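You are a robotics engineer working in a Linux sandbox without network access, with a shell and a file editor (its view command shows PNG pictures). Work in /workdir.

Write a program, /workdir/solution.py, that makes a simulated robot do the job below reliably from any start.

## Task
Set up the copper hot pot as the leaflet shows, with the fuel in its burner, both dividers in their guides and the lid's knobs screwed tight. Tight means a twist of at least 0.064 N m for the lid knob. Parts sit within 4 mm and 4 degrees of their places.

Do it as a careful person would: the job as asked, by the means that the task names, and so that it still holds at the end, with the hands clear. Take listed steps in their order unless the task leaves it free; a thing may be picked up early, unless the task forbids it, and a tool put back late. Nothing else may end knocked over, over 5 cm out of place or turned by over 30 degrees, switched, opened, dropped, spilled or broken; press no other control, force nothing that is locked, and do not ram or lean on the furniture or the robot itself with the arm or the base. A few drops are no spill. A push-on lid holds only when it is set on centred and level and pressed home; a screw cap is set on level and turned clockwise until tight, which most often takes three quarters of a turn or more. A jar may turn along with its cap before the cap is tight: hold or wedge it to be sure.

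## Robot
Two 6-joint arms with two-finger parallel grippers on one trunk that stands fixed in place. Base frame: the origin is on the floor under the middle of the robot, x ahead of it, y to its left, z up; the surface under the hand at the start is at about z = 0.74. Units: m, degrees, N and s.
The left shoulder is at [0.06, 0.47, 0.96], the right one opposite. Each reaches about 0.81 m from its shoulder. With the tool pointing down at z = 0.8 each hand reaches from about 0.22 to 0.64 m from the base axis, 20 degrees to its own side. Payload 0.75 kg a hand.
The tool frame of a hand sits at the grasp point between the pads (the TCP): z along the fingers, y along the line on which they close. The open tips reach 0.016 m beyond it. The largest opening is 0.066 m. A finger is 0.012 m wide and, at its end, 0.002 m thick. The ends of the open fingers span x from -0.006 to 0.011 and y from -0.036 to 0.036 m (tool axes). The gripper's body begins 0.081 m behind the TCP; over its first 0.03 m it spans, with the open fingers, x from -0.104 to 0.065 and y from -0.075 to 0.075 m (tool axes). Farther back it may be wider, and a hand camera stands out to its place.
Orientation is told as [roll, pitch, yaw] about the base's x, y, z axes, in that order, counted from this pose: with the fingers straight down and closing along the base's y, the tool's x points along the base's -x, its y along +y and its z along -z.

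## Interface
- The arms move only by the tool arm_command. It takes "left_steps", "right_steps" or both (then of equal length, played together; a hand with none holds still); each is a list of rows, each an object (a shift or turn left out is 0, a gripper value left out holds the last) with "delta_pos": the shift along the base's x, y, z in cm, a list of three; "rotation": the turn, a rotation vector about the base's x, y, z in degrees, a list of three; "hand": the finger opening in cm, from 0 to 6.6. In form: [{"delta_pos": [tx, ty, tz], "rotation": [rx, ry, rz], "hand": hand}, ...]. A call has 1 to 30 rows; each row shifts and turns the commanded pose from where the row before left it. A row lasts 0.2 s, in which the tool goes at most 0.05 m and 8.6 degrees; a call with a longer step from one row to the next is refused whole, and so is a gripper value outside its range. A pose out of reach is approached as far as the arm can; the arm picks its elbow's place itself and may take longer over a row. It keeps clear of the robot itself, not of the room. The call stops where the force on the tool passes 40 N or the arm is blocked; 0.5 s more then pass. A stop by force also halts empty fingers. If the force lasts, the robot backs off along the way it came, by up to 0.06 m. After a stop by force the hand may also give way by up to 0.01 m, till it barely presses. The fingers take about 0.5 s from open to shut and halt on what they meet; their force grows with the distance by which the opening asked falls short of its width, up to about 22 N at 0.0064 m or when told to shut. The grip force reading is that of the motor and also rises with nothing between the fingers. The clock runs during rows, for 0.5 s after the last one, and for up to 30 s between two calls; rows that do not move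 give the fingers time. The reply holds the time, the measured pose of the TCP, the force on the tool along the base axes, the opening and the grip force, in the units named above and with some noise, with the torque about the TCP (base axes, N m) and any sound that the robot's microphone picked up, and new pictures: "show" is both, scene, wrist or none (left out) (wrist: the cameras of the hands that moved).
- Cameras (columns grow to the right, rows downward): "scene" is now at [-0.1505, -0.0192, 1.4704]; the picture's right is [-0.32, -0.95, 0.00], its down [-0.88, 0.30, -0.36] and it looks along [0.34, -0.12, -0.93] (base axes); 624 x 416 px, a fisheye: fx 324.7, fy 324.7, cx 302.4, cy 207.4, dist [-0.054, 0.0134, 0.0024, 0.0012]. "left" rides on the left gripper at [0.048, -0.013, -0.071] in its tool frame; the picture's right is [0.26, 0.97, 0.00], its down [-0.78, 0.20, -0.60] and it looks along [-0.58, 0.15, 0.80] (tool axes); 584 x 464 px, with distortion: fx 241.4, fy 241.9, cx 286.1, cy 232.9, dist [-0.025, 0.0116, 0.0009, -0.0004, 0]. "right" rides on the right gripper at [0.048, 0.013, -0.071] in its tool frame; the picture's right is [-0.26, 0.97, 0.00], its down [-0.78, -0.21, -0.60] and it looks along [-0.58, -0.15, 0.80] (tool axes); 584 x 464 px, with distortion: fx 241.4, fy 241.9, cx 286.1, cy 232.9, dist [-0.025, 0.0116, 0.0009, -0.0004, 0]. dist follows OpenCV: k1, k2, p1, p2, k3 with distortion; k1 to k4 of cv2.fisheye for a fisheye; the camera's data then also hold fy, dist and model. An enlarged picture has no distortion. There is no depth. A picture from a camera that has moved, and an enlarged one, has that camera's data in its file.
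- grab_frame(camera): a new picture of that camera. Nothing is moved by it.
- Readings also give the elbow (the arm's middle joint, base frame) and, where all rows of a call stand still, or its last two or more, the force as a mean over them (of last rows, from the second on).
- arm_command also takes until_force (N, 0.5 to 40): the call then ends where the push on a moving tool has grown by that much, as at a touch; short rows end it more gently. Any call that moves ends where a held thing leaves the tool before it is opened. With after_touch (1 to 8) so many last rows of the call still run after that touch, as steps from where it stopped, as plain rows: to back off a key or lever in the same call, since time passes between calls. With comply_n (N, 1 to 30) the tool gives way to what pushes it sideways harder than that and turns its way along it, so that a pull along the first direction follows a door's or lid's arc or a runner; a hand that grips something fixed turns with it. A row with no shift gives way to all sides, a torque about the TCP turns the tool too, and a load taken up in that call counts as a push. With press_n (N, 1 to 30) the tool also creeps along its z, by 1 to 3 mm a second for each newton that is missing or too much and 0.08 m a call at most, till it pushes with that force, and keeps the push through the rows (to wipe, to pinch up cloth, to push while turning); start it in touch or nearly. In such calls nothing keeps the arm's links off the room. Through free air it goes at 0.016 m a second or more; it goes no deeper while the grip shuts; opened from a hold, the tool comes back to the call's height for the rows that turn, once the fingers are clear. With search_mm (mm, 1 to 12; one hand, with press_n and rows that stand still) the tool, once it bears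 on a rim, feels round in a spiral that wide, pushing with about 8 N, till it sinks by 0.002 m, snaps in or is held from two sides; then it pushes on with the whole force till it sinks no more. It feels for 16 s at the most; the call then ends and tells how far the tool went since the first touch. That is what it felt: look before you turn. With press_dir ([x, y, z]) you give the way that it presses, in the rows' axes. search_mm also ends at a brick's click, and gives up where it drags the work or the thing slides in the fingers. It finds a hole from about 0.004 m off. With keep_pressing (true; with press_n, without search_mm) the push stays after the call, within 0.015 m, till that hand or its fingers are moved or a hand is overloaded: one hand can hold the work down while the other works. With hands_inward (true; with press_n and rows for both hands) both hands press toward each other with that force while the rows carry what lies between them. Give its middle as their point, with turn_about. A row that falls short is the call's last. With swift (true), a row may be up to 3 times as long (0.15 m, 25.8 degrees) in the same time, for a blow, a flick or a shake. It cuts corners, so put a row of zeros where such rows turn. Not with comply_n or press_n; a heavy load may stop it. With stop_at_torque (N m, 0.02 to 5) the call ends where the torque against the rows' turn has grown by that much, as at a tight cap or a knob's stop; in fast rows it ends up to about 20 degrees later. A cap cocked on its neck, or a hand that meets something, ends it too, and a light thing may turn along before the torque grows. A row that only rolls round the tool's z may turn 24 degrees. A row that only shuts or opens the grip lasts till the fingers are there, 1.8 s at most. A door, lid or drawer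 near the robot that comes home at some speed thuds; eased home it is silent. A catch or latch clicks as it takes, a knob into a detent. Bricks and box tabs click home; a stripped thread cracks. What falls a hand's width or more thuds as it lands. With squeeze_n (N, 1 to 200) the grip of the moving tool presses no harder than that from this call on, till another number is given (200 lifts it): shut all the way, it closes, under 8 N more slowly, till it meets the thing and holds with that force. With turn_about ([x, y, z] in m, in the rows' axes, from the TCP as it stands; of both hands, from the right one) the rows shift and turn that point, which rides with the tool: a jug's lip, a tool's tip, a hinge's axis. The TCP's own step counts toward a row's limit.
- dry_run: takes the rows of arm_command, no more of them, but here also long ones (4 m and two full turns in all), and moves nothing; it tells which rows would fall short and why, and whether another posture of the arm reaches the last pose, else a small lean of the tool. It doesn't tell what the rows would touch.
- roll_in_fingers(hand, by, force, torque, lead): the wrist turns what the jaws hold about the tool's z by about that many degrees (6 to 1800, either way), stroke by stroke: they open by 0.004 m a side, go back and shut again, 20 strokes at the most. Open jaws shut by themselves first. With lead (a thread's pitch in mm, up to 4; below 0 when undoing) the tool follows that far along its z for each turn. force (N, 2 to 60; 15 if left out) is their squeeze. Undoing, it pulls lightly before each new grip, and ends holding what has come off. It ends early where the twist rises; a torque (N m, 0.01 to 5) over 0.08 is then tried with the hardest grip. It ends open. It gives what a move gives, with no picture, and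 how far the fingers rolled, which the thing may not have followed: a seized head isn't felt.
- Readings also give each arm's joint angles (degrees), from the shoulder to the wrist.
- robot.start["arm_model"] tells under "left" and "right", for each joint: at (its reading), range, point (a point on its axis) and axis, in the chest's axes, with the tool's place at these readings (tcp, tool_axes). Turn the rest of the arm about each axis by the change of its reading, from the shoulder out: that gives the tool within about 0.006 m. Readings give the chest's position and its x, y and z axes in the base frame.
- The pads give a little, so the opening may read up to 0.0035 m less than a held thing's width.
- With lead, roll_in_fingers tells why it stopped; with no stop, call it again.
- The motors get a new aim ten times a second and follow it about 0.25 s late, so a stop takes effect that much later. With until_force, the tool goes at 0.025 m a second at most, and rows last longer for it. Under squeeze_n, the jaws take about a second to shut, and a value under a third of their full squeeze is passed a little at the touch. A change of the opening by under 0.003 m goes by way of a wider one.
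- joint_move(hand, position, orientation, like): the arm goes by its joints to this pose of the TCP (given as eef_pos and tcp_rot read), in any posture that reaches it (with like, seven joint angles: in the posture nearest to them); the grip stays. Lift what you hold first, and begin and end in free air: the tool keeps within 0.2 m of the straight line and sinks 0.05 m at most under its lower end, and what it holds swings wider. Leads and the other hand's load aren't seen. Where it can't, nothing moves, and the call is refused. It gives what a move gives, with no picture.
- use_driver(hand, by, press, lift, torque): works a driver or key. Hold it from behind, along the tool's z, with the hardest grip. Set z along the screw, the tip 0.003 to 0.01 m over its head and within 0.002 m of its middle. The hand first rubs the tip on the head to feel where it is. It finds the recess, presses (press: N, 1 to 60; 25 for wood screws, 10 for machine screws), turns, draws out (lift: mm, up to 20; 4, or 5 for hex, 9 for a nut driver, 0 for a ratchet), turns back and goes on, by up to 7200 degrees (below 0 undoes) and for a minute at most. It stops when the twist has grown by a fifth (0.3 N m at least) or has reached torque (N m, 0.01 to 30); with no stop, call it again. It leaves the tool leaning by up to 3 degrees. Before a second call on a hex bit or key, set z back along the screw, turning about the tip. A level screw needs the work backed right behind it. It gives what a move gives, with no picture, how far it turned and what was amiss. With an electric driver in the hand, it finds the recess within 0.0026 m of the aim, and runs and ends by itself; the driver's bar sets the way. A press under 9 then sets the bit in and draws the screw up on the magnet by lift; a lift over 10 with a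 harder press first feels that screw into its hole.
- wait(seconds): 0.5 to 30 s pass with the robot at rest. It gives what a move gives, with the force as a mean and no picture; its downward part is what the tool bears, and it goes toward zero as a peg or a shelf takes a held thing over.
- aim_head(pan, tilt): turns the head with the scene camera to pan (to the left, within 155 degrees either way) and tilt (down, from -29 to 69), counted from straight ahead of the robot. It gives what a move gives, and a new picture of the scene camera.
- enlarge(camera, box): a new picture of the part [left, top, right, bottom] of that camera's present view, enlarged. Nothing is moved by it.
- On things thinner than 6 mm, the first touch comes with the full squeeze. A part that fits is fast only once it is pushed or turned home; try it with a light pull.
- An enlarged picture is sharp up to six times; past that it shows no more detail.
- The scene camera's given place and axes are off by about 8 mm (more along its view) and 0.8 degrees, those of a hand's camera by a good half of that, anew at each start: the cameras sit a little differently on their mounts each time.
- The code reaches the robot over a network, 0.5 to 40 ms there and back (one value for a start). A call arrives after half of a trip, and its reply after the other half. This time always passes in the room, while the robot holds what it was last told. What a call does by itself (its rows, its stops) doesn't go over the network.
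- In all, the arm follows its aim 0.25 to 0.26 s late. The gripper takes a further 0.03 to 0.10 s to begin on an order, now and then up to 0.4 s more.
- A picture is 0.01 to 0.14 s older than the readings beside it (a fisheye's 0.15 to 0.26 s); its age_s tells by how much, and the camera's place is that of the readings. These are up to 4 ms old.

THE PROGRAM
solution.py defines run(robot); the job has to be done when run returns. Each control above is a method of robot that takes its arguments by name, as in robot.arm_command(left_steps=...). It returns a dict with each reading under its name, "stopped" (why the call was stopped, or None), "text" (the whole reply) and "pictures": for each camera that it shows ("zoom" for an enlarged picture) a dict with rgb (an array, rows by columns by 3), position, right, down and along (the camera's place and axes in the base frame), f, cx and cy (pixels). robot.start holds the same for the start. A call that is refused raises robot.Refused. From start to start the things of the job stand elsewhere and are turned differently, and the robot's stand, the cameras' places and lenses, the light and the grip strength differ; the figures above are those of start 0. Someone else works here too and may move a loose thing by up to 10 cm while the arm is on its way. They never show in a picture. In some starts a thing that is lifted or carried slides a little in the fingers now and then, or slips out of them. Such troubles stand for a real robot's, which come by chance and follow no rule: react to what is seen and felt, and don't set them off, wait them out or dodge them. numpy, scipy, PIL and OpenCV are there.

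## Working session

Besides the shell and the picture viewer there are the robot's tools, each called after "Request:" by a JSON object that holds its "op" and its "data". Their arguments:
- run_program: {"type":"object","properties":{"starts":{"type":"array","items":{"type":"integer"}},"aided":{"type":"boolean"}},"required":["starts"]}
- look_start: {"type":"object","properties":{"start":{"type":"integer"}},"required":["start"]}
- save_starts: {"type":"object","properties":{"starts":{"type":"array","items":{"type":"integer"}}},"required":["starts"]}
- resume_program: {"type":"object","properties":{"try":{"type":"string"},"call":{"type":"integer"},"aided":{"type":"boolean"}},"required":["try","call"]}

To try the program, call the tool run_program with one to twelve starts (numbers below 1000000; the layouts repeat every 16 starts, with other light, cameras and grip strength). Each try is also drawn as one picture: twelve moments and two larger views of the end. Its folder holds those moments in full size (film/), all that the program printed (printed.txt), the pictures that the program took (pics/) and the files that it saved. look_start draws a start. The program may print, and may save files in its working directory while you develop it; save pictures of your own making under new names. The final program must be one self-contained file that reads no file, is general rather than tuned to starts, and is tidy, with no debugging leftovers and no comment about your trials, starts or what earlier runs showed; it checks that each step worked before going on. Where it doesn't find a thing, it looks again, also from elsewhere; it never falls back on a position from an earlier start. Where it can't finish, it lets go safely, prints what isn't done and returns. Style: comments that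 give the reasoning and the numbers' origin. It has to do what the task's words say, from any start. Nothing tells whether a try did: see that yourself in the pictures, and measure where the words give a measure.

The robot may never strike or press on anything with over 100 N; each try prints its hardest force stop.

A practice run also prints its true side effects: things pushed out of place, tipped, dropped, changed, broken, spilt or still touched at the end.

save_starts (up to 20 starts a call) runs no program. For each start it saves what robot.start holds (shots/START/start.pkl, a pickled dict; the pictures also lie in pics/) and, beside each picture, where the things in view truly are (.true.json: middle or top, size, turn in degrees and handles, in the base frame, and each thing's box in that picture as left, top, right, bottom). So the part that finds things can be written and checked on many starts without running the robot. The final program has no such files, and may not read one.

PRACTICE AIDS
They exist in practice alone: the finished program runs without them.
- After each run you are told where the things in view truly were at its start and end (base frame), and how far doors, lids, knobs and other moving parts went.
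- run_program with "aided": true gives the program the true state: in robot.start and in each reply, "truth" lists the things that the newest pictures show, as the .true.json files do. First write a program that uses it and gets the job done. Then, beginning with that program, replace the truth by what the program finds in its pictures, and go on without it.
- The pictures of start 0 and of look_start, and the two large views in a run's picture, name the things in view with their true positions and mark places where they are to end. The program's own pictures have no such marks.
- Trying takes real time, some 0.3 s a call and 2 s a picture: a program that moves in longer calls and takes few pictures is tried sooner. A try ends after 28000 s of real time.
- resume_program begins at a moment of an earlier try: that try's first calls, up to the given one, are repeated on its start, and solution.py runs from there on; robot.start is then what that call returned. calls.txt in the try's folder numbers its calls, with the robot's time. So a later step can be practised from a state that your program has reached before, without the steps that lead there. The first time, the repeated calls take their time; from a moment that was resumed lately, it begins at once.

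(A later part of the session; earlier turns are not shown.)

```bash
cd /workdir && ls -la . src dev && wc -l src/*.py
```

```text
.:
total 56
drwxr-xr-x  8 agent agent 4096 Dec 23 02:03 .
drwxr-xr-x 22 root  root  4096 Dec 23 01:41 ..
drwxr-xr-x  3 agent agent 4096 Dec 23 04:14 dev
-rw-r--r--  1 agent agent  566 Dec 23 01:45 mont.py
drwxr-xr-x  2 agent agent 4096 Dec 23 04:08 pics
drwxr-xr-x 43 agent agent 4096 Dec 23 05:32 runs
drwxr-xr-x 18 agent agent 4096 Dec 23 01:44 shots
-rw-r--r--  1 agent agent 2117 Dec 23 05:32 solution.py
drwxr-xr-x  2 agent agent 4096 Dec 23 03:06 src
drwxr-xr-x  3 agent agent 4096 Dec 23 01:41 start0
-rw-r--r--  1 agent agent  992 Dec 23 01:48 top.py
-rw-r--r--  1 agent agent  568 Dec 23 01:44 truthtab.py

dev:
total 34120
drwxr-xr-x 3 agent agent     4096 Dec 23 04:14 .
drwxr-xr-x 8 agent agent     4096 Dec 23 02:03 ..
drwxr-xr-x 2 agent agent     4096 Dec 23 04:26 __pycache__
-rw-r--r-- 1 agent agent     1944 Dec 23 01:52 an1.py
-rw-r--r-- 1 agent agent      566 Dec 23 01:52 an2.py
-rw-r--r-- 1 agent agent     3657 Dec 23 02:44 ba.py
-rw-r--r-- 1 agent agent     1734 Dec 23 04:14 ba2.py
-rw-r--r-- 1 agent agent    13722 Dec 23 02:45 ba_cams.pkl
-rw-r--r-- 1 agent agent     1712 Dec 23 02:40 backproj.py
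-rw-r--r-- 1 agent agent     1418 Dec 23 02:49 cams015.pkl
-rw-r--r-- 1 agent agent     1437 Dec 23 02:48 colstat.py
-rw-r--r-- 1 agent agent      406 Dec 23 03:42 ed.py
-rw-r--r-- 1 agent agent     4376 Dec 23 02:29 exp011.py
-rw-r--r-- 1 agent agent     3337 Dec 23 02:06 fing.py
-rw-r--r-- 1 agent agent      865 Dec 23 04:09 fit_fittings.py
-rw-r--r-- 1 agent agent     1571 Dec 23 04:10 fit_fittings2.py
-rw-r--r-- 1 agent agent     1572 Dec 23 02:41 guess.py
-rw-r--r-- 1 agent agent     5989 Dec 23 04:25 harness.py
-rw-r--r-- 1 agent agent 34734397 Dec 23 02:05 hough.pkl
-rw-r--r-- 1 agent agent     1507 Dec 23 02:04 hough.py
-rw-r--r-- 1 agent agent      935 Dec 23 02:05 hough2.py
-rw-r--r-- 1 agent agent     2060 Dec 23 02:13 kinfit.py
-rw-r--r-- 1 agent agent     2616 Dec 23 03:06 layouts.py
-rw-r--r-- 1 agent agent      734 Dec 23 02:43 lib.py
-rw-r--r-- 1 agent agent     1560 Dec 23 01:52 plot.py
-rw-r--r-- 1 agent agent    26071 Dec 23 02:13 poses007.pkl
-rw-r--r-- 1 agent agent     1134 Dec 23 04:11 ringstat.py
-rw-r--r-- 1 agent agent     1852 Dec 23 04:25 rp.py
-rw-r--r-- 1 agent agent     2941 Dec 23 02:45 shape_params.pkl
-rw-r--r-- 1 agent agent     3608 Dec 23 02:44 shapes.py
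-rw-r--r-- 1 agent agent      916 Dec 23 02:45 show.py
-rw-r--r-- 1 agent agent       70 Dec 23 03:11 solution_dev.py
-rw-r--r-- 1 agent agent      964 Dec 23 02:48 sv.py
-rw-r--r-- 1 agent agent      783 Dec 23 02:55 t_div.py
-rw-r--r-- 1 agent agent     1369 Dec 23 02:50 t_find.py
-rw-r--r-- 1 agent agent     1056 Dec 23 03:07 t_plan.py
-rw-r--r-- 1 agent agent     1760 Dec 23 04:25 t_survey.py
-rw-r--r-- 1 agent agent      733 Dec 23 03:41 tr.py
-rw-r--r-- 1 agent agent     3203 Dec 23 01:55 x0.py

src:
total 112
drwxr-xr-x 2 agent agent  4096 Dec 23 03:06 .
drwxr-xr-x 8 agent agent  4096 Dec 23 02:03 ..
-rw-r--r-- 1 agent agent  2158 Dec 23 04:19 10_geometry.py
-rw-r--r-- 1 agent agent  7526 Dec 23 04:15 20_solids.py
-rw-r--r-- 1 agent agent  6726 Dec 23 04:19 25_parts.py
-rw-r--r-- 1 agent agent 12533 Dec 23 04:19 30_vision.py
-rw-r--r-- 1 agent agent  7732 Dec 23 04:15 35_finding.py
-rw-r--r-- 1 agent agent 16189 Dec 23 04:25 40_arm.py
-rw-r--r-- 1 agent agent 15459 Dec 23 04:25 50_table.py
-rw-r--r-- 1 agent agent  6312 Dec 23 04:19 60_planning.py
-rw-r--r-- 1 agent agent  8102 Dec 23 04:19 70_handling.py
-rw-r--r-- 1 agent agent 10025 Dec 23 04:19 80_job.py
   90 src/10_geometry.py
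  162 src/20_solids.py
  121 src/25_parts.py
  256 src/30_vision.py
  142 src/35_finding.py
  308 src/40_arm.py
  300 src/50_table.py
  119 src/60_planning.py
  175 src/70_handling.py
  197 src/80_job.py
 1870 total
```

```bash
cd /workdir && cat src/10_geometry.py src/20_solids.py src/25_parts.py
```

```text
import functools
import itertools

import cv2
import numpy as np
from scipy import ndimage
from scipy.spatial import ConvexHull
from scipy.spatial.transform import Rotation

MM = 1e-3
DEG = np.pi / 180
UP = np.array([0.0, 0.0, 1.0])


# ---------------------------------------------------------------- poses

def rot(vector):
    return cv2.Rodrigues(np.asarray(vector, float))[0]


def rot_y(angle):
    c, s = np.cos(angle), np.sin(angle)
    return np.array([[c, 0, s], [0, 1, 0], [-s, 0, c]])


def rot_z(angle):
    c, s = np.cos(angle), np.sin(angle)
    return np.array([[c, -s, 0], [s, c, 0], [0, 0, 1]])


def pose(position, axes=None):
    T = np.eye(4)
    T[:3, 3] = position
    if axes is not None:
        T[:3, :3] = axes
    return T


def inverse(T):
    return pose(-T[:3, 3] @ T[:3, :3], T[:3, :3].T)


def apply(T, points):
    return np.asarray(points) @ T[:3, :3].T + T[:3, 3]


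def shifted(T, shift):
    return pose(T[:3, 3] + shift, T[:3, :3])


def nudged(T, twist):
    """T shifted by twist[:3] and turned about its own origin by twist[3:], in outer axes."""
    return pose(T[:3, 3] + twist[:3], rot(twist[3:]) @ T[:3, :3])


def twist_between(A, B):
    """The twist that nudges A onto B."""
    turn = Rotation.from_matrix(B[:3, :3] @ A[:3, :3].T).as_rotvec()
    return np.concatenate([B[:3, 3] - A[:3, 3], turn])


def yaw_of(T):
    return np.arctan2(T[1, 0] - T[0, 1], T[0, 0] + T[1, 1])


def tilt_of(T):
    return np.arccos(np.clip(T[2, 2], -1, 1))


def wrapped(angle, period=2 * np.pi):
    return (angle + period / 2) % period - period / 2


def length(vectors):
    return np.sqrt(np.einsum("...i,...i", vectors, vectors))


def unit(vectors):
    return vectors / (length(vectors)[..., None] + 1e-12)


def aligned(T, axis, wanted, pivot=(0, 0, 0)):
    """T turned the shortest way, about its point `pivot`, so that its `axis` points along `wanted`."""
    now = T[:3, :3] @ axis
    cross = np.cross(now, wanted)
    axes = rot(unit(cross) * np.arctan2(length(cross), now @ wanted)) @ T[:3, :3]
    return pose(apply(T, pivot) - axes @ pivot, axes)


TURNS = [pose(0, rot_z(a * DEG)) for a in range(0, 360, 15)]


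# ---------------------------------------------------------------- solids
# Each solid tells its edges as seen from an eye, which sight lines it cuts, and points all
# over its skin. Sizes are given in mm and kept in m.

GRAZE = 0.4 * MM    # a sight line that leaves a solid within this distance only starts on it


def line_points(a, b, spacing):
    count = int(min(max(length(b - a) / spacing, 2), 40))
    share = (np.arange(count)[:, None] + 0.5) / count
    return a + share * (b - a), np.tile(unit(b - a), (count, 1))


class Lathe:
    """A solid of revolution about an upright axis through (0, y).

    profile: the corners (r, z) anticlockwise round its section. A corner marked "o" shows as a
    circle, one marked "^" only where both of its sides face the eye; at one marked "|" begins
    a side whose outline shows.
    """

    def __init__(self, *profile, y=0.0):
        self.profile = np.array([corner[:2] for corner in profile], float) * MM
        self.rings, self.creases, self.walls = (
            [i for i, corner in enumerate(profile) if mark in "".join(corner[2:])] for mark in "o^|")
        self.axis = np.array([0, y * MM, 0])

    def circle(self, r, z, count, first=0.0):
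        a = first + np.arange(count) * 2 * np.pi / count
        c, s = np.cos(a), np.sin(a)
        return np.stack([r * c, r * s, z + 0 * a], 1) + self.axis, np.stack([-s, c, 0 * a], 1)

    def edges(self, eye, spacing):
        eye = eye - self.axis
        bearing, reach = np.arctan2(eye[1], eye[0]), np.hypot(eye[0], eye[1])
        for i in self.rings + self.creases:
            r, z = self.profile[i]
            points, tangents = self.circle(r, z, int(min(max(2 * np.pi * r / spacing, 12), 200)), bearing)
            if i in self.creases:
                dr, dz = np.diff(self.profile[i - 1:i + 2], axis=0).T
                outward = np.cross(tangents, UP) @ eye - r
                facing = (outward[:, None] * dz > (eye[2] - z) * dr).all(1)
                points, tangents = points[facing], tangents[facing]
            yield points, tangents
        for i in self.walls:
            (r0, z0), (r1, z1) = self.profile[i], self.profile[i + 1]
            cosine = (r0 + (r1 - r0) * (eye[2] - z0) / (z1 - z0)) / (reach + 1e-9)
            for side in (-1, 1) if abs(cosine) < 0.95 else ():
                out = rot_z(bearing + side * np.arccos(cosine))[:, 0]
                yield line_points(self.axis + r0 * out + z0 * UP, self.axis + r1 * out + z1 * UP, spacing)

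    def hides(self, points, eye):
        span = length(eye - points)[:, None]
        way, points = (eye - points) / span, points - self.axis
        r0, z0 = self.profile.T
        r1, z1 = np.roll(self.profile, -1, 0).T
        z1 = np.where(np.abs(z1 - z0) < 1e-6, z0 + 1e-6, z1)    # a flat side as a very blunt cone
        slope = (r1 - r0) / (z1 - z0)
        radius, growth = r0 + slope * (points[:, 2:] - z0), slope * way[:, 2:]
        a = (way[:, :2] ** 2).sum(1)[:, None] - growth ** 2
        b = (way[:, :2] * points[:, :2]).sum(1)[:, None] - radius * growth
        c = (points[:, :2] ** 2).sum(1)[:, None] - radius ** 2
        hidden = np.zeros(len(points), bool)
        with np.errstate(invalid="ignore", divide="ignore"):
            root = np.sqrt(b * b - a * c)
            for t in ((-b - root) / a, (-b + root) / a):
                share = (points[:, 2:] + t * way[:, 2:] - z0) / (z1 - z0)
                hidden |= ((t > GRAZE) & (t < span) & (share >= 0) & (share <= 1)).any(1)
        return hidden

    def skin(self, spacing):
        corners = np.vstack([self.profile, self.profile[:1]])
        section = np.vstack([np.linspace(a, b, int(length(b - a) / spacing) + 1, endpoint=False)
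                             for a, b in zip(corners, corners[1:])])
        return np.vstack([self.circle(r, z, int(2 * np.pi * r / spacing) + 1)[0] for r, z in section])


class Prism:
    """A convex solid between two polygons with as many corners each. `shows` names the edges
    to look for in pictures: those of the "first" or "second" polygon, or of the "sides"."""

    def __init__(self, first, second, shows=""):
        self.first, self.second = a, b = np.array(first) * MM, np.array(second) * MM
        lines = {"first": zip(a, np.roll(a, 1, 0)), "second": zip(b, np.roll(b, 1, 0)), "sides": zip(a, b)}
        self.lines = [line for name in shows.split() for line in lines[name]]
        planes = np.unique(ConvexHull(np.vstack([a, b])).equations.round(9), axis=0)
        self.normals, self.levels = planes[:, :3], -planes[:, 3]

    def edges(self, eye, spacing):
        for a, b in self.lines:
            if length(b - a) > spacing:
                yield line_points(a, b, spacing)

    def hides(self, points, eye):
        span = length(eye - points)
        rate = (eye - points) @ self.normals.T / span[:, None] + 1e-12
        crossing = (self.levels - points @ self.normals.T) / rate
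        enter = np.where(rate < 0, crossing, 0).max(1).clip(0)
        leave = np.minimum(np.where(rate > 0, crossing, 9).min(1), span)
        return leave - enter > GRAZE

    def skin(self, spacing):
        ends = [np.tile(self.first.mean(0), (len(self.first), 1)), self.first,
                self.second, np.tile(self.second.mean(0), (len(self.first), 1))]
        layers = np.vstack([np.linspace(a, b, int(length(b - a).max() / spacing) + 1, endpoint=False)
                            for a, b in zip(ends, ends[1:])])
        return np.vstack([np.linspace(a, b, int(length(b - a) / spacing) + 1, endpoint=False)
                          for layer in layers for a, b in zip(layer, np.roll(layer, 1, 0))])


def block(z0, z1, lower, upper=None, shows=""):
    """A prism with a rectangle (x0, x1, y0, y1) at each of two heights."""
    return Prism(*([(x0, y0, z), (x1, y0, z), (x1, y1, z), (x0, y1, z)]
                   for z, (x0, x1, y0, y1) in ((z0, lower), (z1, upper or lower))), shows)


class Rod:
    """A thin round bar; with no radius, a plain line."""

    def __init__(self, a, b, radius=0.0):
        self.a, self.b, self.radius = np.array(a) * MM, np.array(b) * MM, radius * MM

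    def edges(self, eye, spacing):
        aside = self.radius * unit(np.cross(self.b - self.a, eye - self.a)) if self.radius else 0
        for side in (-1, 1) if self.radius else (0,):
            yield line_points(self.a + side * aside, self.b + side * aside, spacing)

    def hides(self, points, eye):
        return np.zeros(len(points), bool)

    def skin(self, spacing):
        return np.linspace(self.a, self.b, int(length(self.b - self.a) / spacing) + 2)


class Body:
    """Something with a pose, made of solids."""

    def __init__(self, T, solids=(), middle=(0, 0, 0), span=0.0):
        self.T, self.solids = T, solids
        self.middle, self.span = np.array(middle, float), span    # a ball that holds it all

    @property
    def at(self):
        return self.T[:3, 3]

    @property
    def centre(self):
        return apply(self.T, self.middle)

    def hides(self, points, eye):
        hidden = np.zeros(len(points), bool)
        ahead = self.centre - eye
        far = length(points - eye)
        along = np.minimum((points - eye) @ ahead / far, far)
        near = length((points - eye) * (along / far)[:, None] - ahead) < self.span
        if near.any():
            back = inverse(self.T)
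            points, eye = apply(back, points[near]), apply(back, eye)
            hidden[near] = np.any([solid.hides(points, eye) for solid in self.solids], 0)
        return hidden


# ---------------------------------------------------------------- the things of the job
# Shapes in mm, measured from close-up pictures; z counts from each part's foot.

TABLE = 0.74            # the map is laid so that the table top has this height
TRAY_FLOOR = 5 * MM
WIDE_OPEN = 66 * MM


class Kind:
    """A sort of part.

    grip: where the fingertips go, closing along the part's y; width: the opening that holds it;
    seat: its foot's place on the part `on`; depth: how far it slides in to get there;
    play: how far off it may be and still slide in, by the chamfers;
    drop: how far over its seat it is let go, where the fingers cannot follow it;
    lean: how far the fingers may lean from its axis, in degrees;
    is_round: turning it about its axis changes nothing; weight: in N, where the arm feels it.
    """

    def __init__(self, name, colour, solids, grip=(0, 0, 0), width=0, on=None, seat=(0, 0, 0), depth=0,
                 play=4, drop=0, lean=60, is_round=True, weight=0.0):
        self.name, self.colour, self.solids, self.on = name, colour, solids, on
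        self.grip, self.width = np.array(grip) * MM, width * MM
        self.seat, self.depth, self.play, self.drop = np.array(seat) * MM, depth * MM, play * MM, drop * MM
        self.lean, self.is_round, self.weight = lean, is_round, weight
        self.opening = min(self.width + 13 * MM, WIDE_OPEN)
        self.skin = np.vstack([solid.skin(9 * MM) for solid in solids])
        self.height, self.radius = self.skin[:, 2].max(), length(self.skin[:, :2]).max()
        self.middle = self.height / 2 * UP
        self.span = length(self.skin - self.middle).max() + 3 * MM

    def fine_skin(self):
        return np.vstack([solid.skin(2 * MM) for solid in self.solids])


def pot_fittings():
    """Both handles, and the ribs that guide the dividers."""
    for s in (-1, 1):
        yield Rod((97.4 * s, -10, 44), (97.4 * s, 10, 44), 2.35)
        for t in (-1, 1):
            yield Rod((81 * s, 17 * t, 44), (91 * s, 17 * t, 44), 2.35)
            yield Rod((26.5 * s, 4 * t, 49.9), (32 * s, 4 * t, 49.9), 1.0)
            yield Rod((71 * s, 4 * t, 49.9), (76.5 * s, 4 * t, 49.9), 1.0)


BASE = Kind("base", "brass", [Lathe(
    (0, 0), (80, 0), (80, 6, "o"), (60.5, 6, "o"), (60.5, 14, "^"), (59, 14), (56, 11), (56, 6, "o"),
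    (31.5, 6, "o"), (31.5, 14, "^"), (30, 14), (27, 11), (27, 6, "o"), (0, 6))],
    grip=(0, 58.2, 7), width=3.5, weight=9.0)
CUP = Kind("burner cup", "steel", [Lathe(
    (0, 0), (24.5, 0), (26, 1.5, "o|"), (26, 28, "o"), (23.3, 28, "o"), (22.5, 27), (22.5, 5, "o"), (0, 5))],
    grip=(0, 0, 16), width=51, on=BASE, seat=(0, 0, 6), depth=8)
FUEL = Kind("fuel tablet", "pink", [Lathe(
    (0, 0), (18.5, 0), (20, 1.5, "o|"), (20, 18.5, "o"), (18.5, 20), (0, 20))],
    grip=(0, 0, 13), width=38.5, on=CUP, seat=(0, 0, 4), depth=24, play=3, drop=14)
RING = Kind("flame ring", "steel", [Lathe(
    (28.5, 0), (30, 0, "o|"), (30, 10, "o"), (16.5, 10, "o|"), (16.5, 22, "^"), (13, 22, "o"), (13, 7, "o"),
    (27, 7, "o"), (27, 1.5))],
    grip=(0, 0, 13.5), width=32, on=CUP, seat=(0, 0, 21), depth=7, play=2.5)
STAND = Kind("pot stand", "brass", [Lathe((52, 0, "o"), (55, 0, "o|"), (55, 66, "o"), (52.2, 66, "o"))],
             grip=(0, 53.5, 47), width=2.6, on=BASE, seat=(0, 0, 6), depth=8, lean=10, weight=1.0)
POT = Kind("pot", "copper", [Lathe(
    (46, 0), (48, 0), (51, 3), (51, 7), (69, 7, "o"), (75, 12, "o"), (80.1, 20.1, "o|"), (80.1, 55.5),
    (81.4, 57.2, "o"), (80.3, 58.6, "o"), (77.1, 58.3, "o"), (77.1, 19.5), (70.8, 11, "o"), (26, 11, "o|"),
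    (26, 68.3, "|"), (21, 103), (24.6, 104), (24.6, 106.5, "o"), (21, 106.5, "|"), (21, 116.5),
    (19.7, 118.5, "o"), (17.9, 118.5, "o"), (23, 68), (23, 7), (46, 7)), *pot_fittings()],
    grip=(0, 0, 95), width=48.5, on=STAND, seat=(0, 0, 59), depth=7, lean=20, is_round=False, weight=5.0)
DIVIDER = Kind("divider", "steel", [Prism(*(
    [(-16.5, y, 0), (16.5, y, 0), (24.4, y, 9), (24.4, y, 39.6), (-24.4, y, 39.6), (-24.4, y, 9)]
    for y in (-1.75, 1.75)), shows="first second")],
    grip=(0, 0, 27), width=3, on=POT, seat=(51.5, 0, 11), depth=37, play=1.6, is_round=False)
LID = Kind("lid", "copper", [Lathe(
    (71, 0), (74, 0, "o"), (76, 2), (76, 6), (82, 6), (82, 8.3, "o"), (73, 16.1, "o"), (30, 16.1, "o|"),
    (30, 30, "o"), (27, 30, "o"), (27, 14.8, "o"), (29, 13), (71, 13))]
    + [Lathe((0, 16), (2.5, 16.5, "|"), (2.5, 24, "o"), (1.8, 26), (0, 27), y=y) for y in (-56.7, 56.7)],
    grip=(0, 0, 19.5), width=59.5, on=POT, seat=(0, 0, 52), depth=6, play=2.5, is_round=False, weight=2.3)
KNOB = Kind("lid knob", "black", [Lathe(
    (3, 0, "o"), (8.9, 0, "o|"), (8.9, 11), (12.2, 14.2, "o|"), (12.2, 24, "o"), (10, 26.6), (0, 26.6),
    (0, 12), (3, 12))],
    grip=(0, 0, 15), width=23.5, on=LID, seat=(0, 56.7, 16), depth=11, play=2)
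PIPE = Kind("chimney pipe", "copper", [Lathe(
    (23.5, 0), (25, 0, "o|"), (25, 50, "o"), (22.6, 50, "o"), (22, 49), (22, 1.5))],
    grip=(0, 0, 32), width=49, on=POT, seat=(0, 0, 106.5), depth=12)
CAP = Kind("chimney cap", "brass", [Lathe(
    (0, 0), (19, 0, "o"), (21, 2, "|"), (21, 7), (26, 7), (26, 9.5, "o"), (7, 13.5, "o|"), (7, 26, "o"),
    (5, 28), (0, 28))],
    grip=(0, 0, 16.5), width=12.5, on=PIPE, seat=(0, 0, 43), depth=7)
LEAFLET_ORDER = (BASE, CUP, FUEL, RING, STAND, POT, DIVIDER, DIVIDER, LID, KNOB, KNOB, PIPE, CAP)


def tray_rim():
    for s in (-1, 1):
        yield block(0, 11, (163 * s, 167 * s, -154, 154))
        yield block(0, 11, (-167, 167, 150 * s, 154 * s))
        yield Rod((167.7 * s, -145, 11.5), (167.7 * s, 145, 11.5))
        yield Rod((-158, 154.7 * s, 11.5), (158, 154.7 * s, 11.5))


TRAY_HALF = np.array([168, 155]) * MM
TRAY = Kind("tray", "green", [block(0, 4.5, (-166, 166, -153, 153)), *tray_rim()], is_round=False)
RACK = Kind("divider rack", "wood", [block(0, 12, (-45, 45, -35, 35), shows="second")], is_round=False)
RACK_SLOTS = [pose([x * MM, 0, 0], rot_z(90 * DEG)) for x in (-28, 28)]
LEAFLET = Kind("leaflet", "paper", [
    block(0, 265, (0, 193, -209, 209), (187, 193, -209, 209)), Rod((-1, -210, 3), (-1, 210, 3)),
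    Rod((-1, -210, 3), (92, -210, 134)), Rod((-1, 210, 3), (92, 210, 134))], is_round=False)


class Part(Body):
    def __init__(self, kind, T):
        super().__init__(T, kind.solids, kind.middle, kind.span)
        self.kind = kind
        self.anchor = T       # where it was last measured with care; later fits start from this
        self.seated = False   # it is in its place in the hot pot
        self.lost = False


PLATE = Part(Kind("front of the plate that the arms stand on", "black", [block(0, 30, (-88, 0, -620, 620))]),
             pose([0.178, 0, 0.805]))
```

```bash
cd /workdir && cat src/30_vision.py src/35_finding.py
```

```text
# ---------------------------------------------------------------- pictures and edge fitting

def told_pose(picture):
    """The camera's pose as the robot tells it."""
    axes = np.stack([picture["right"], picture["down"], picture["along"]], 1)
    u, _, v = np.linalg.svd(axes)
    return pose(picture["position"], u @ v)


def sample(image, pixels, how=cv2.INTER_LINEAR):
    """The image's values at an array of (column, row) places."""
    flat = np.asarray(pixels, np.float32).reshape(-1, 2)
    grid = np.pad(flat, ((0, 1024 - len(flat) % 1024), (0, 0))).reshape(-1, 1024, 2)
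    values = cv2.remap(image, grid, None, how, borderMode=cv2.BORDER_REPLICATE)
    values = values.reshape((-1,) + image.shape[2:])[:len(flat)]
    return values.reshape(np.shape(pixels)[:-1] + image.shape[2:])


class View:
    """A picture, taken by a camera that sits at `mount` on the body `carrier`."""

    def __init__(self, picture, carrier, mount):
        self.picture, self.carrier, self.mount = picture, carrier, mount
        self.focal = np.array([picture["f"], picture.get("fy", picture["f"])])
        self.centre = np.array([picture["cx"], picture["cy"]]) - 0.5    # told from the pixels' corners
        self.size = np.array(picture["rgb"].shape[1::-1])
        self.image = cv2.GaussianBlur(picture["rgb"].astype(np.float32), (0, 0), 0.9)
        dx = cv2.Sobel(self.image, cv2.CV_32F, 1, 0, scale=1 / 8)
        dy = cv2.Sobel(self.image, cv2.CV_32F, 0, 1, scale=1 / 8)
        xx, yy, xy = (dx * dx).sum(2), (dy * dy).sum(2), (dx * dy).sum(2)
        grain = max(float(np.percentile((xx + yy)[::3, ::3], 25)), 0.25)
        # The direction of the local edge as a doubled angle, faded out where it is near the grain.
        # Shiny metal shows either side of an edge as the brighter one, so the sign is dropped.
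        self.grooves = np.dstack([xx - yy, 2 * xy]) / (xx + yy + 2.5 * grain)[..., None]
        self.blurs = {}

    @property
    def T(self):
        return self.carrier.T @ self.mount

    def blurred(self, pixels):
        if pixels not in self.blurs:
            self.blurs[pixels] = cv2.GaussianBlur(self.grooves, (0, 0), pixels)
        return self.blurs[pixels]

    def pixels_of(self, local):
        """Pixels of points given in the camera's own axes."""
        flat = local[..., :2] / np.maximum(local[..., 2:], 1e-3)
        square = (flat ** 2).sum(-1, keepdims=True)
        k = self.picture.get("dist")
        if self.picture.get("model") == "fisheye":
            radius = np.sqrt(square) + 1e-12
            a = np.arctan(radius)
            flat = flat * a * np.polyval([k[3], k[2], k[1], k[0], 1], a * a) / radius
        elif k is not None:
            skew = np.array([k[3], k[2]])
            bulge = np.polyval([k[4], k[1], k[0], 1], square) + 2 * (flat @ skew)[..., None]
            flat = flat * bulge + skew * square
        return self.centre + self.focal * flat

    def project(self, points):
        return self.pixels_of(apply(inverse(self.T), points))

    def shows(self, pixels, border=3):
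        return ((pixels > border) & (pixels < self.size - 1 - border)).all(-1)


class Outline:
    """The edge points of a body that a view should show, `gap` pixels apart."""

    def __init__(self, view, body, others=(), gap=5.0, border=3):
        self.view, self.body = view, body
        eye = view.T[:3, 3]
        own_eye = apply(inverse(body.T), eye)
        self.pixel = max(length(own_eye - body.middle), 0.06) / view.focal[0]    # m a pixel
        curves = [c for solid in body.solids for c in solid.edges(own_eye, gap * self.pixel)]
        self.points, self.tangents = (np.concatenate(c) for c in zip(*curves))
        keep = self.project() & view.shows(self.pixels, border)
        world = apply(body.T, self.points)
        for other in [b for b in others if b is not body] + [body]:
            if keep.any():
                keep[keep] = ~other.hides(world[keep], eye)
        self.points, self.tangents = self.points[keep], self.tangents[keep]
        self.project()

    def project(self):
        """Lay the points in the picture; tells which of them are not seen end-on."""
        ends = self.points + np.array([0, self.pixel])[:, None, None] * self.tangents
        self.pixels, ahead = self.view.pixels_of(apply(inverse(self.view.T) @ self.body.T, ends))
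        self.along = unit(ahead - self.pixels)
        self.normals = self.along[:, ::-1] * [1, -1]
        nx, ny = self.normals.T
        self.grooves = np.stack([nx * nx - ny * ny, 2 * nx * ny], 1).astype(np.float32)
        return length(ahead - self.pixels) > 0.15

    def __len__(self):
        return len(self.points)

    def agreement(self, pixels):
        """From -1 to 1: how well the picture's edges run like the outline's, laid at `pixels`."""
        return (sample(self.view.grooves, pixels) * self.grooves).sum(-1) * self.view.shows(pixels, 1)

    def measure(self, reach):
        """Note each edge of the picture within `reach` pixels across the outline."""
        steps = np.arange(-int(reach) - 2, int(reach) + 3)
        across = self.pixels[:, None] + steps[:, None] * self.normals[:, None]
        strips = [across + s * self.along[:, None] for s in (-1.5, 0, 1.5)]
        colours = sample(self.view.image, np.array(strips), cv2.INTER_CUBIC).mean(0)
        slope = length(colours[:, 2:] - colours[:, :-2]) / 2
        before, peak, after = slope[:, :-2], slope[:, 1:-1], slope[:, 2:]
        bend = np.minimum(before - 2 * peak + after, -1e-6)
        self.offsets = steps[2:-2] + np.clip(0.5 * (before - after) / bend, -1, 1)
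        parallel = self.agreement(across[:, 2:-2].swapaxes(0, 1)).T.clip(0) ** 2
        self.trust = ((peak > before) & (peak >= after)) * parallel
        self.contrast = np.sqrt(peak)

    def misses(self, slack):
        """For the poses as they now are: how far the likeliest edge lies from each point, the
        weight of that reading, its slope against a shift of the point, and the point itself."""
        world = apply(self.body.T, self.points)
        probes = self.view.project(world + np.vstack([np.zeros(3), 1e-5 * np.eye(3)])[:, None])
        moved = ((probes - self.pixels) * self.normals).sum(-1)
        gaps = self.offsets - moved[0][:, None]
        fit = self.trust * np.exp(-0.5 * (gaps / slack) ** 2)
        best = (np.arange(len(world)), (fit * self.contrast).argmax(1))
        return gaps[best], fit[best], (moved[1:] - moved[0]).T / 1e-5, world

    def match(self):
        """The share of the outline that lies on an edge of the picture."""
        if len(self) < 8:
            return 0.0
        slack = max(1.0, 0.4 * MM / self.pixel)
        self.measure(2 * slack + 1)
        return float(self.misses(slack)[1].mean())


def outlines_of(pairs, others, gap=5.0):
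    return [o for o in (Outline(view, body, others, gap) for view, body in pairs) if len(o) >= 8]


def matched(outlines):
    """The share of all these outlines' points that lies on edges."""
    return sum(o.match() * len(o) for o in outlines) / max(sum(map(len, outlines)), 1)


def evidence(outlines):
    """The log odds that outlines lie right: a quarter of the points hit some edge by chance,
    and three neighbours count as one."""
    return sum((o.match() - 0.25) * len(o) for o in outlines) / 3


def carried(lever):
    """The matrix that turns a body's twist into the twist at a point `lever` away."""
    matrix = np.eye(6)
    matrix[:3, 3:] = np.cross(np.eye(3), lever).T
    return matrix


def spread(shift, turn, frame=None):
    """The covariance of a pose that is known to so many mm along, and degrees about, three axes:
    the map's, or those of `frame`, a pose counted from the body's origin."""
    frame = np.eye(4) if frame is None else frame
    sizes = np.concatenate([np.ones(3) * shift * MM, np.ones(3) * turn * DEG])
    root = carried(-frame[:3, 3]) @ np.kron(np.eye(2), frame[:3, :3]) * sizes
    return root @ root.T


class Belief:
    """What is known of a body's pose before a fit: it is near T, or where it is now.
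    With a parent, T counts in that body's frame."""

    def __init__(self, body, covariance, T=None, parent=None):
        self.body, self.parent = body, parent
        if T is None:
            T = body.T if parent is None else inverse(parent.T) @ body.T
        self.T, self.whiten = T.copy(), np.linalg.inv(np.linalg.cholesky(covariance))

    @property
    def expected(self):
        return self.T if self.parent is None else self.parent.T @ self.T

    def misses(self):
        return self.whiten @ twist_between(self.body.T, self.expected)


def fit_poses(pairs, beliefs, others=(), slacks=(3.0, 1.5, 1.0)):
    """Move the bodies named in `beliefs` (cameras' carriers too) until the outline of each
    (view, body) pair lies on its picture's edges. Returns the pose covariance of each."""
    free = list(dict.fromkeys(b.body for b in beliefs))
    cells = {body: slice(6 * i, 6 * i + 6) for i, body in enumerate(free)}
    size = 6 * len(free)
    for slack, before in zip(slacks, (np.inf,) + slacks):
        if before > 3:    # after a small move the same points are in sight
            outlines = outlines_of(pairs, others)
        for outline in outlines:
            outline.project()
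            outline.slack = slack * max(1.0, 0.25 * MM / outline.pixel)
            outline.measure(3 * outline.slack)
        for _ in range(5):
            normal, pull = np.zeros((size, size)), np.zeros(size)
            for outline in outlines:
                miss, weight, slope, world = outline.misses(outline.slack)
                rows = np.zeros((len(miss), size))
                for body, sign in ((outline.body, 1), (outline.view.carrier, -1)):
                    if body in cells:
                        lever = np.cross(world - body.at, slope)
                        rows[:, cells[body]] += sign * np.hstack([slope, lever])
                # Neighbouring points err alike, so each counts for less than its own scatter.
                weight = weight / (0.7 ** 2 + (0.3 * MM / outline.pixel) ** 2)
                normal += rows.T @ (rows * weight[:, None])
                pull += rows.T @ (weight * miss)
            for belief in beliefs:
                rows = np.zeros((6, size))
                rows[:, cells[belief.body]] = np.eye(6)
                if belief.parent in cells:
                    rows[:, cells[belief.parent]] = -carried(belief.expected[:3, 3] - belief.parent.at)
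                rows = belief.whiten @ rows
                normal += rows.T @ rows
                pull += rows.T @ belief.misses()
            step = np.linalg.solve(normal, pull)
            for body in free:
                body.T = nudged(body.T, step[cells[body]])
    covariance = np.linalg.inv(normal)
    return {body: covariance[cells[body], cells[body]] for body in free}


def likely_shifts(outlines, reach, count=3):
    """The shifts in the picture, up to `reach` pixels, that lay the outlines best on its edges."""
    view, reach = outlines[0].view, int(reach)
    grooves = np.pad(view.blurred(1.5), ((reach, reach), (reach, reach), (0, 0)))
    score = np.zeros((2 * reach + 1, 2 * reach + 1), np.float32)
    for outline in outlines:
        for (u, v), groove in zip(np.round(outline.pixels).astype(int), outline.grooves):
            patch = grooves[v:v + 2 * reach + 1, u:u + 2 * reach + 1]
            score += patch[..., 0] * groove[0] + patch[..., 1] * groove[1]
    rows, columns = np.nonzero(score == ndimage.maximum_filter(score, 5))
    order = np.argsort(-score[rows, columns])[:count]
    return [np.array([columns[i], rows[i]], float) - reach for i in order]


def likely_poses(outlines, poses, count=3):
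    """Of many poses for one body, some 2 mm apart, the few unlike ones that fit best."""
    poses, score, best = np.array(poses), 0, []
    for outline in outlines:
        view, some = outline.view, slice(None, None, len(outline) // 80 + 1)
        local = inverse(view.T) @ poses
        pixels = view.pixels_of(outline.points[some] @ local[:, :3, :3].swapaxes(1, 2) + local[:, None, :3, 3])
        edges = sample(view.blurred(np.ceil(0.7 * MM / outline.pixel)), pixels) * view.shows(pixels)[..., None]
        score = score + (edges * outline.grooves[some]).sum((1, 2)) * some.step
    corners = outlines[0].points[::len(outlines[0]) // 8]
    for T in poses[np.argsort(-score)[:60]]:
        if all(length(apply(T, corners) - apply(other, corners)).max() > 3 * MM for other in best):
            best.append(T)
    return best[:count]


# ---------------------------------------------------------------- finding things

def overhead(views, low, high, pixel=0.7 * MM):
    """Pictures taken from one spot, redrawn as one that looks straight down on the table
    between the corners `low` and `high`. In it a thing's size does not depend on its place."""
    eye = views[0].T[:3, 3]
    rows, columns = ((np.array(high) - low) / pixel).astype(int)
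    step = 8    # the mapping is smooth, so it is worked out on a coarse grid
    v, u = (np.mgrid[:rows // step + 2, :columns // step + 2] - 0.5) * step
    ground = np.dstack([high[0] - v * pixel, high[1] - u * pixel, np.full(u.shape, TABLE)])
    rgb, inset = 0, 0
    for view in views:
        pixels = cv2.resize(view.project(ground).astype(np.float32), None, fx=step, fy=step)
        pixels = pixels[step:-step, step:-step]
        inside = np.minimum(pixels, (view.size - 1).astype(np.float32) - pixels)
        inside = np.minimum(inside[..., 0], inside[..., 1])
        drawn = cv2.remap(view.picture["rgb"], pixels, None, cv2.INTER_LINEAR)
        rgb, inset = np.where((inside > inset)[..., None], drawn, rgb), np.maximum(inside, inset)
    picture = {"rgb": rgb.astype(np.uint8), "f": (eye[2] - TABLE) / pixel,
               "cx": (high[1] - eye[1]) / pixel, "cy": (high[0] - eye[0]) / pixel}
    T = pose(eye, np.array([[0, -1, 0], [-1, 0, 0], [0, 0, -1]]))
    return View(picture, views[0].carrier, inverse(views[0].carrier.T) @ T)


def materials(view):
    """For each material, how much each pixel looks like it (0 to 1).

    Colours are taken as log ratios against the grey table, which cancels the light's cast;
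    the figures are the medians measured on the parts.
    """
    red, green, blue = np.log(view.image + 4).transpose(2, 0, 1)
    warm, yellow, light = red - green, green - blue, np.maximum(red, green)
    grey = (np.abs(warm - 0.08) < 0.2) & (np.abs(yellow - 0.15) < 0.25) & (light > np.median(light) - 0.4)
    warm, yellow, light = (c - np.median(c[grey] if grey.any() else c) for c in (warm, yellow, light))

    def within(value, low, high, fade=0.06):
        return np.clip(np.minimum(value - low, high - value) / fade + 0.5, 0, 1)

    return {"green": within(warm, -0.9, -0.22) * within(yellow, -0.1, 0.32),
            "brass": within(warm, -0.25, 0.42) * within(yellow, 0.6, 3),
            "copper": within(warm, 0.12, 2) * within(yellow - warm, -0.6, 0.45) * within(yellow, 0.27, 2),
            "wood": within(warm, 0.12, 0.38) * within(yellow, 0.25, 0.58),
            "pink": within(warm, 0.15, 2) * within(yellow, -2, -0.05),
            "steel": within(warm, -0.45, 0.15) * within(yellow + 0.3 * warm, -0.12, 0.12) * within(light, -0.8, 3),
            "black": within(light, -9, -0.5, 0.2) * within(yellow, -0.15, 0.35),
            "paper": within(warm, -0.1, 0.15) * within(yellow, -0.1, 0.2) * within(light, 0.2, 3, 0.2),
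            "marble": within(warm, -0.08, 0.08) * within(yellow, -0.09, 0.09) * within(light, -0.75, 3)}


def resting(kind, axes, place):
    """The pose of a part with these axes whose middle is over `place` and that rests on its height."""
    T = pose(place - axes @ kind.middle, axes)
    T[2, 3] = place[2] - (kind.skin @ axes[2]).min()
    return T


def overlap(a, b):
    """How deep one part's pose reaches into the other's; they are taken as filled up."""
    if length(a.centre - b.centre) > a.span + b.span:
        return 0.0
    depths = []
    for one, other in ((a, b), (b, a)):
        points = apply(inverse(other.T) @ one.T, np.vstack([one.kind.skin, one.middle]))
        radius = other.kind.solids[0].profile[:, 0].max() if isinstance(other.solids[0], Lathe) else 0
        depths.append(np.minimum(radius - length(points[:, :2]),
                                 other.kind.height / 2 - np.abs(points[:, 2] - other.kind.height / 2)).max())
    return max(depths)


class Finder:
    """Searches an overhead view for things."""

    def __init__(self, view):
        self.view, self.materials = view, materials(view)
        self.pixel = (view.T[2, 3] - TABLE) / view.focal[0]

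    def ground(self, pixels):
        """The points of the table top that these pixels show."""
        eye = self.view.T[:3, 3]
        rays = np.c_[(pixels - self.view.centre) / self.view.focal, np.ones(len(pixels))] @ self.view.T[:3, :3].T
        return eye + rays * (TABLE - eye[2]) / rays[:, 2:]

    def surface(self, part, others=(), count=60):
        points = apply(part.T, part.kind.skin[::len(part.kind.skin) // (3 * count) + 1])
        for body in [part] + [b for b in others if b is not part]:
            points = points[~body.hides(points, self.view.T[:3, 3])]
        return points

    def colour_share(self, part, others=()):
        pixels = self.view.project(self.surface(part, others))
        return float(sample(self.materials[part.kind.colour], pixels).mean()) if len(pixels) > 4 else 0.0

    def slid(self, points, shifts):
        pixels = self.view.project(points + np.vstack([np.zeros(3), MM * np.eye(3)[:2]])[:, None])
        return pixels[0] + np.tensordot(shifts[:, :2] / MM, pixels[1:] - pixels[0], 1)

    def guesses(self, kind, turns, cells, cell, step=2 * MM, count=6):
        """The likeliest poses: slide the outline and the colour over each cell, in each turn."""
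        grooves = self.view.blurred(round(0.4 * step / self.pixel, 1))
        line = np.arange(-cell / 2, cell / 2, step)
        shifts = np.array([(x, y, 0) for x in line for y in line])
        colour, found = self.materials[kind.colour], []
        for place in cells:
            under = place + kind.skin[::len(kind.skin) // 12] * [1, 1, 0.5]
            if sample(colour, self.slid(under, shifts[::7])).mean(1).max() < 0.2:
                continue
            for axes in turns:
                part = Part(kind, resting(kind, axes, place))
                gap = max(3, 0.15 * kind.radius / self.pixel)
                outline = Outline(self.view, part, gap=gap, border=-cell / self.pixel)
                if len(outline) < 8:
                    continue
                edges = sample(grooves, self.slid(apply(part.T, outline.points), shifts))
                score = (edges.reshape(len(shifts), -1) @ outline.grooves.ravel() / len(outline)
                         * sample(colour, self.slid(self.surface(part, count=25), shifts)).mean(1))
                found.append((score.max(), shifted(part.T, shifts[score.argmax()])))
        found.sort(key=lambda entry: -entry[0])
        return [Part(kind, T) for _, T in found[:count]]

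    def turn_to_fit(self, part):
        """Find the turn of the pot by its handles and guides, or of the lid by its studs."""
        shell = Body(part.T, part.solids[:1], part.middle, part.span)

        def score(T):
            outline = Outline(self.view, Body(T, part.solids[1:]), [shell], gap=2)
            if not len(outline):
                return 0.0
            plain = sample(self.materials["copper"], outline.pixels)
            return outline.agreement(outline.pixels) @ (1.3 - plain)

        part.T = max((part.T @ pose(0, rot_z(a)) for a in np.arange(0, np.pi, DEG)), key=score)

    def refine(self, part, others, slacks=(4, 2.5, 1.5), tilt=1.5, colour=True):
        """Fit a guess to the picture; tells how well it fits then, from 0 to 1."""
        pairs = [(self.view, part)]
        fit_poses(pairs, [Belief(part, spread((8, 8, tilt), (tilt, tilt, 5)))], others, slacks)
        outline = Outline(self.view, part, others, gap=3)
        seen = len(outline) / max(len(Outline(self.view, part, gap=3, border=-999)), 1)
        share = self.colour_share(part, others) if colour else 1
        return outline.match() * min(1, share / 0.6) * min(1, 0.4 + 1.5 * seen)
```

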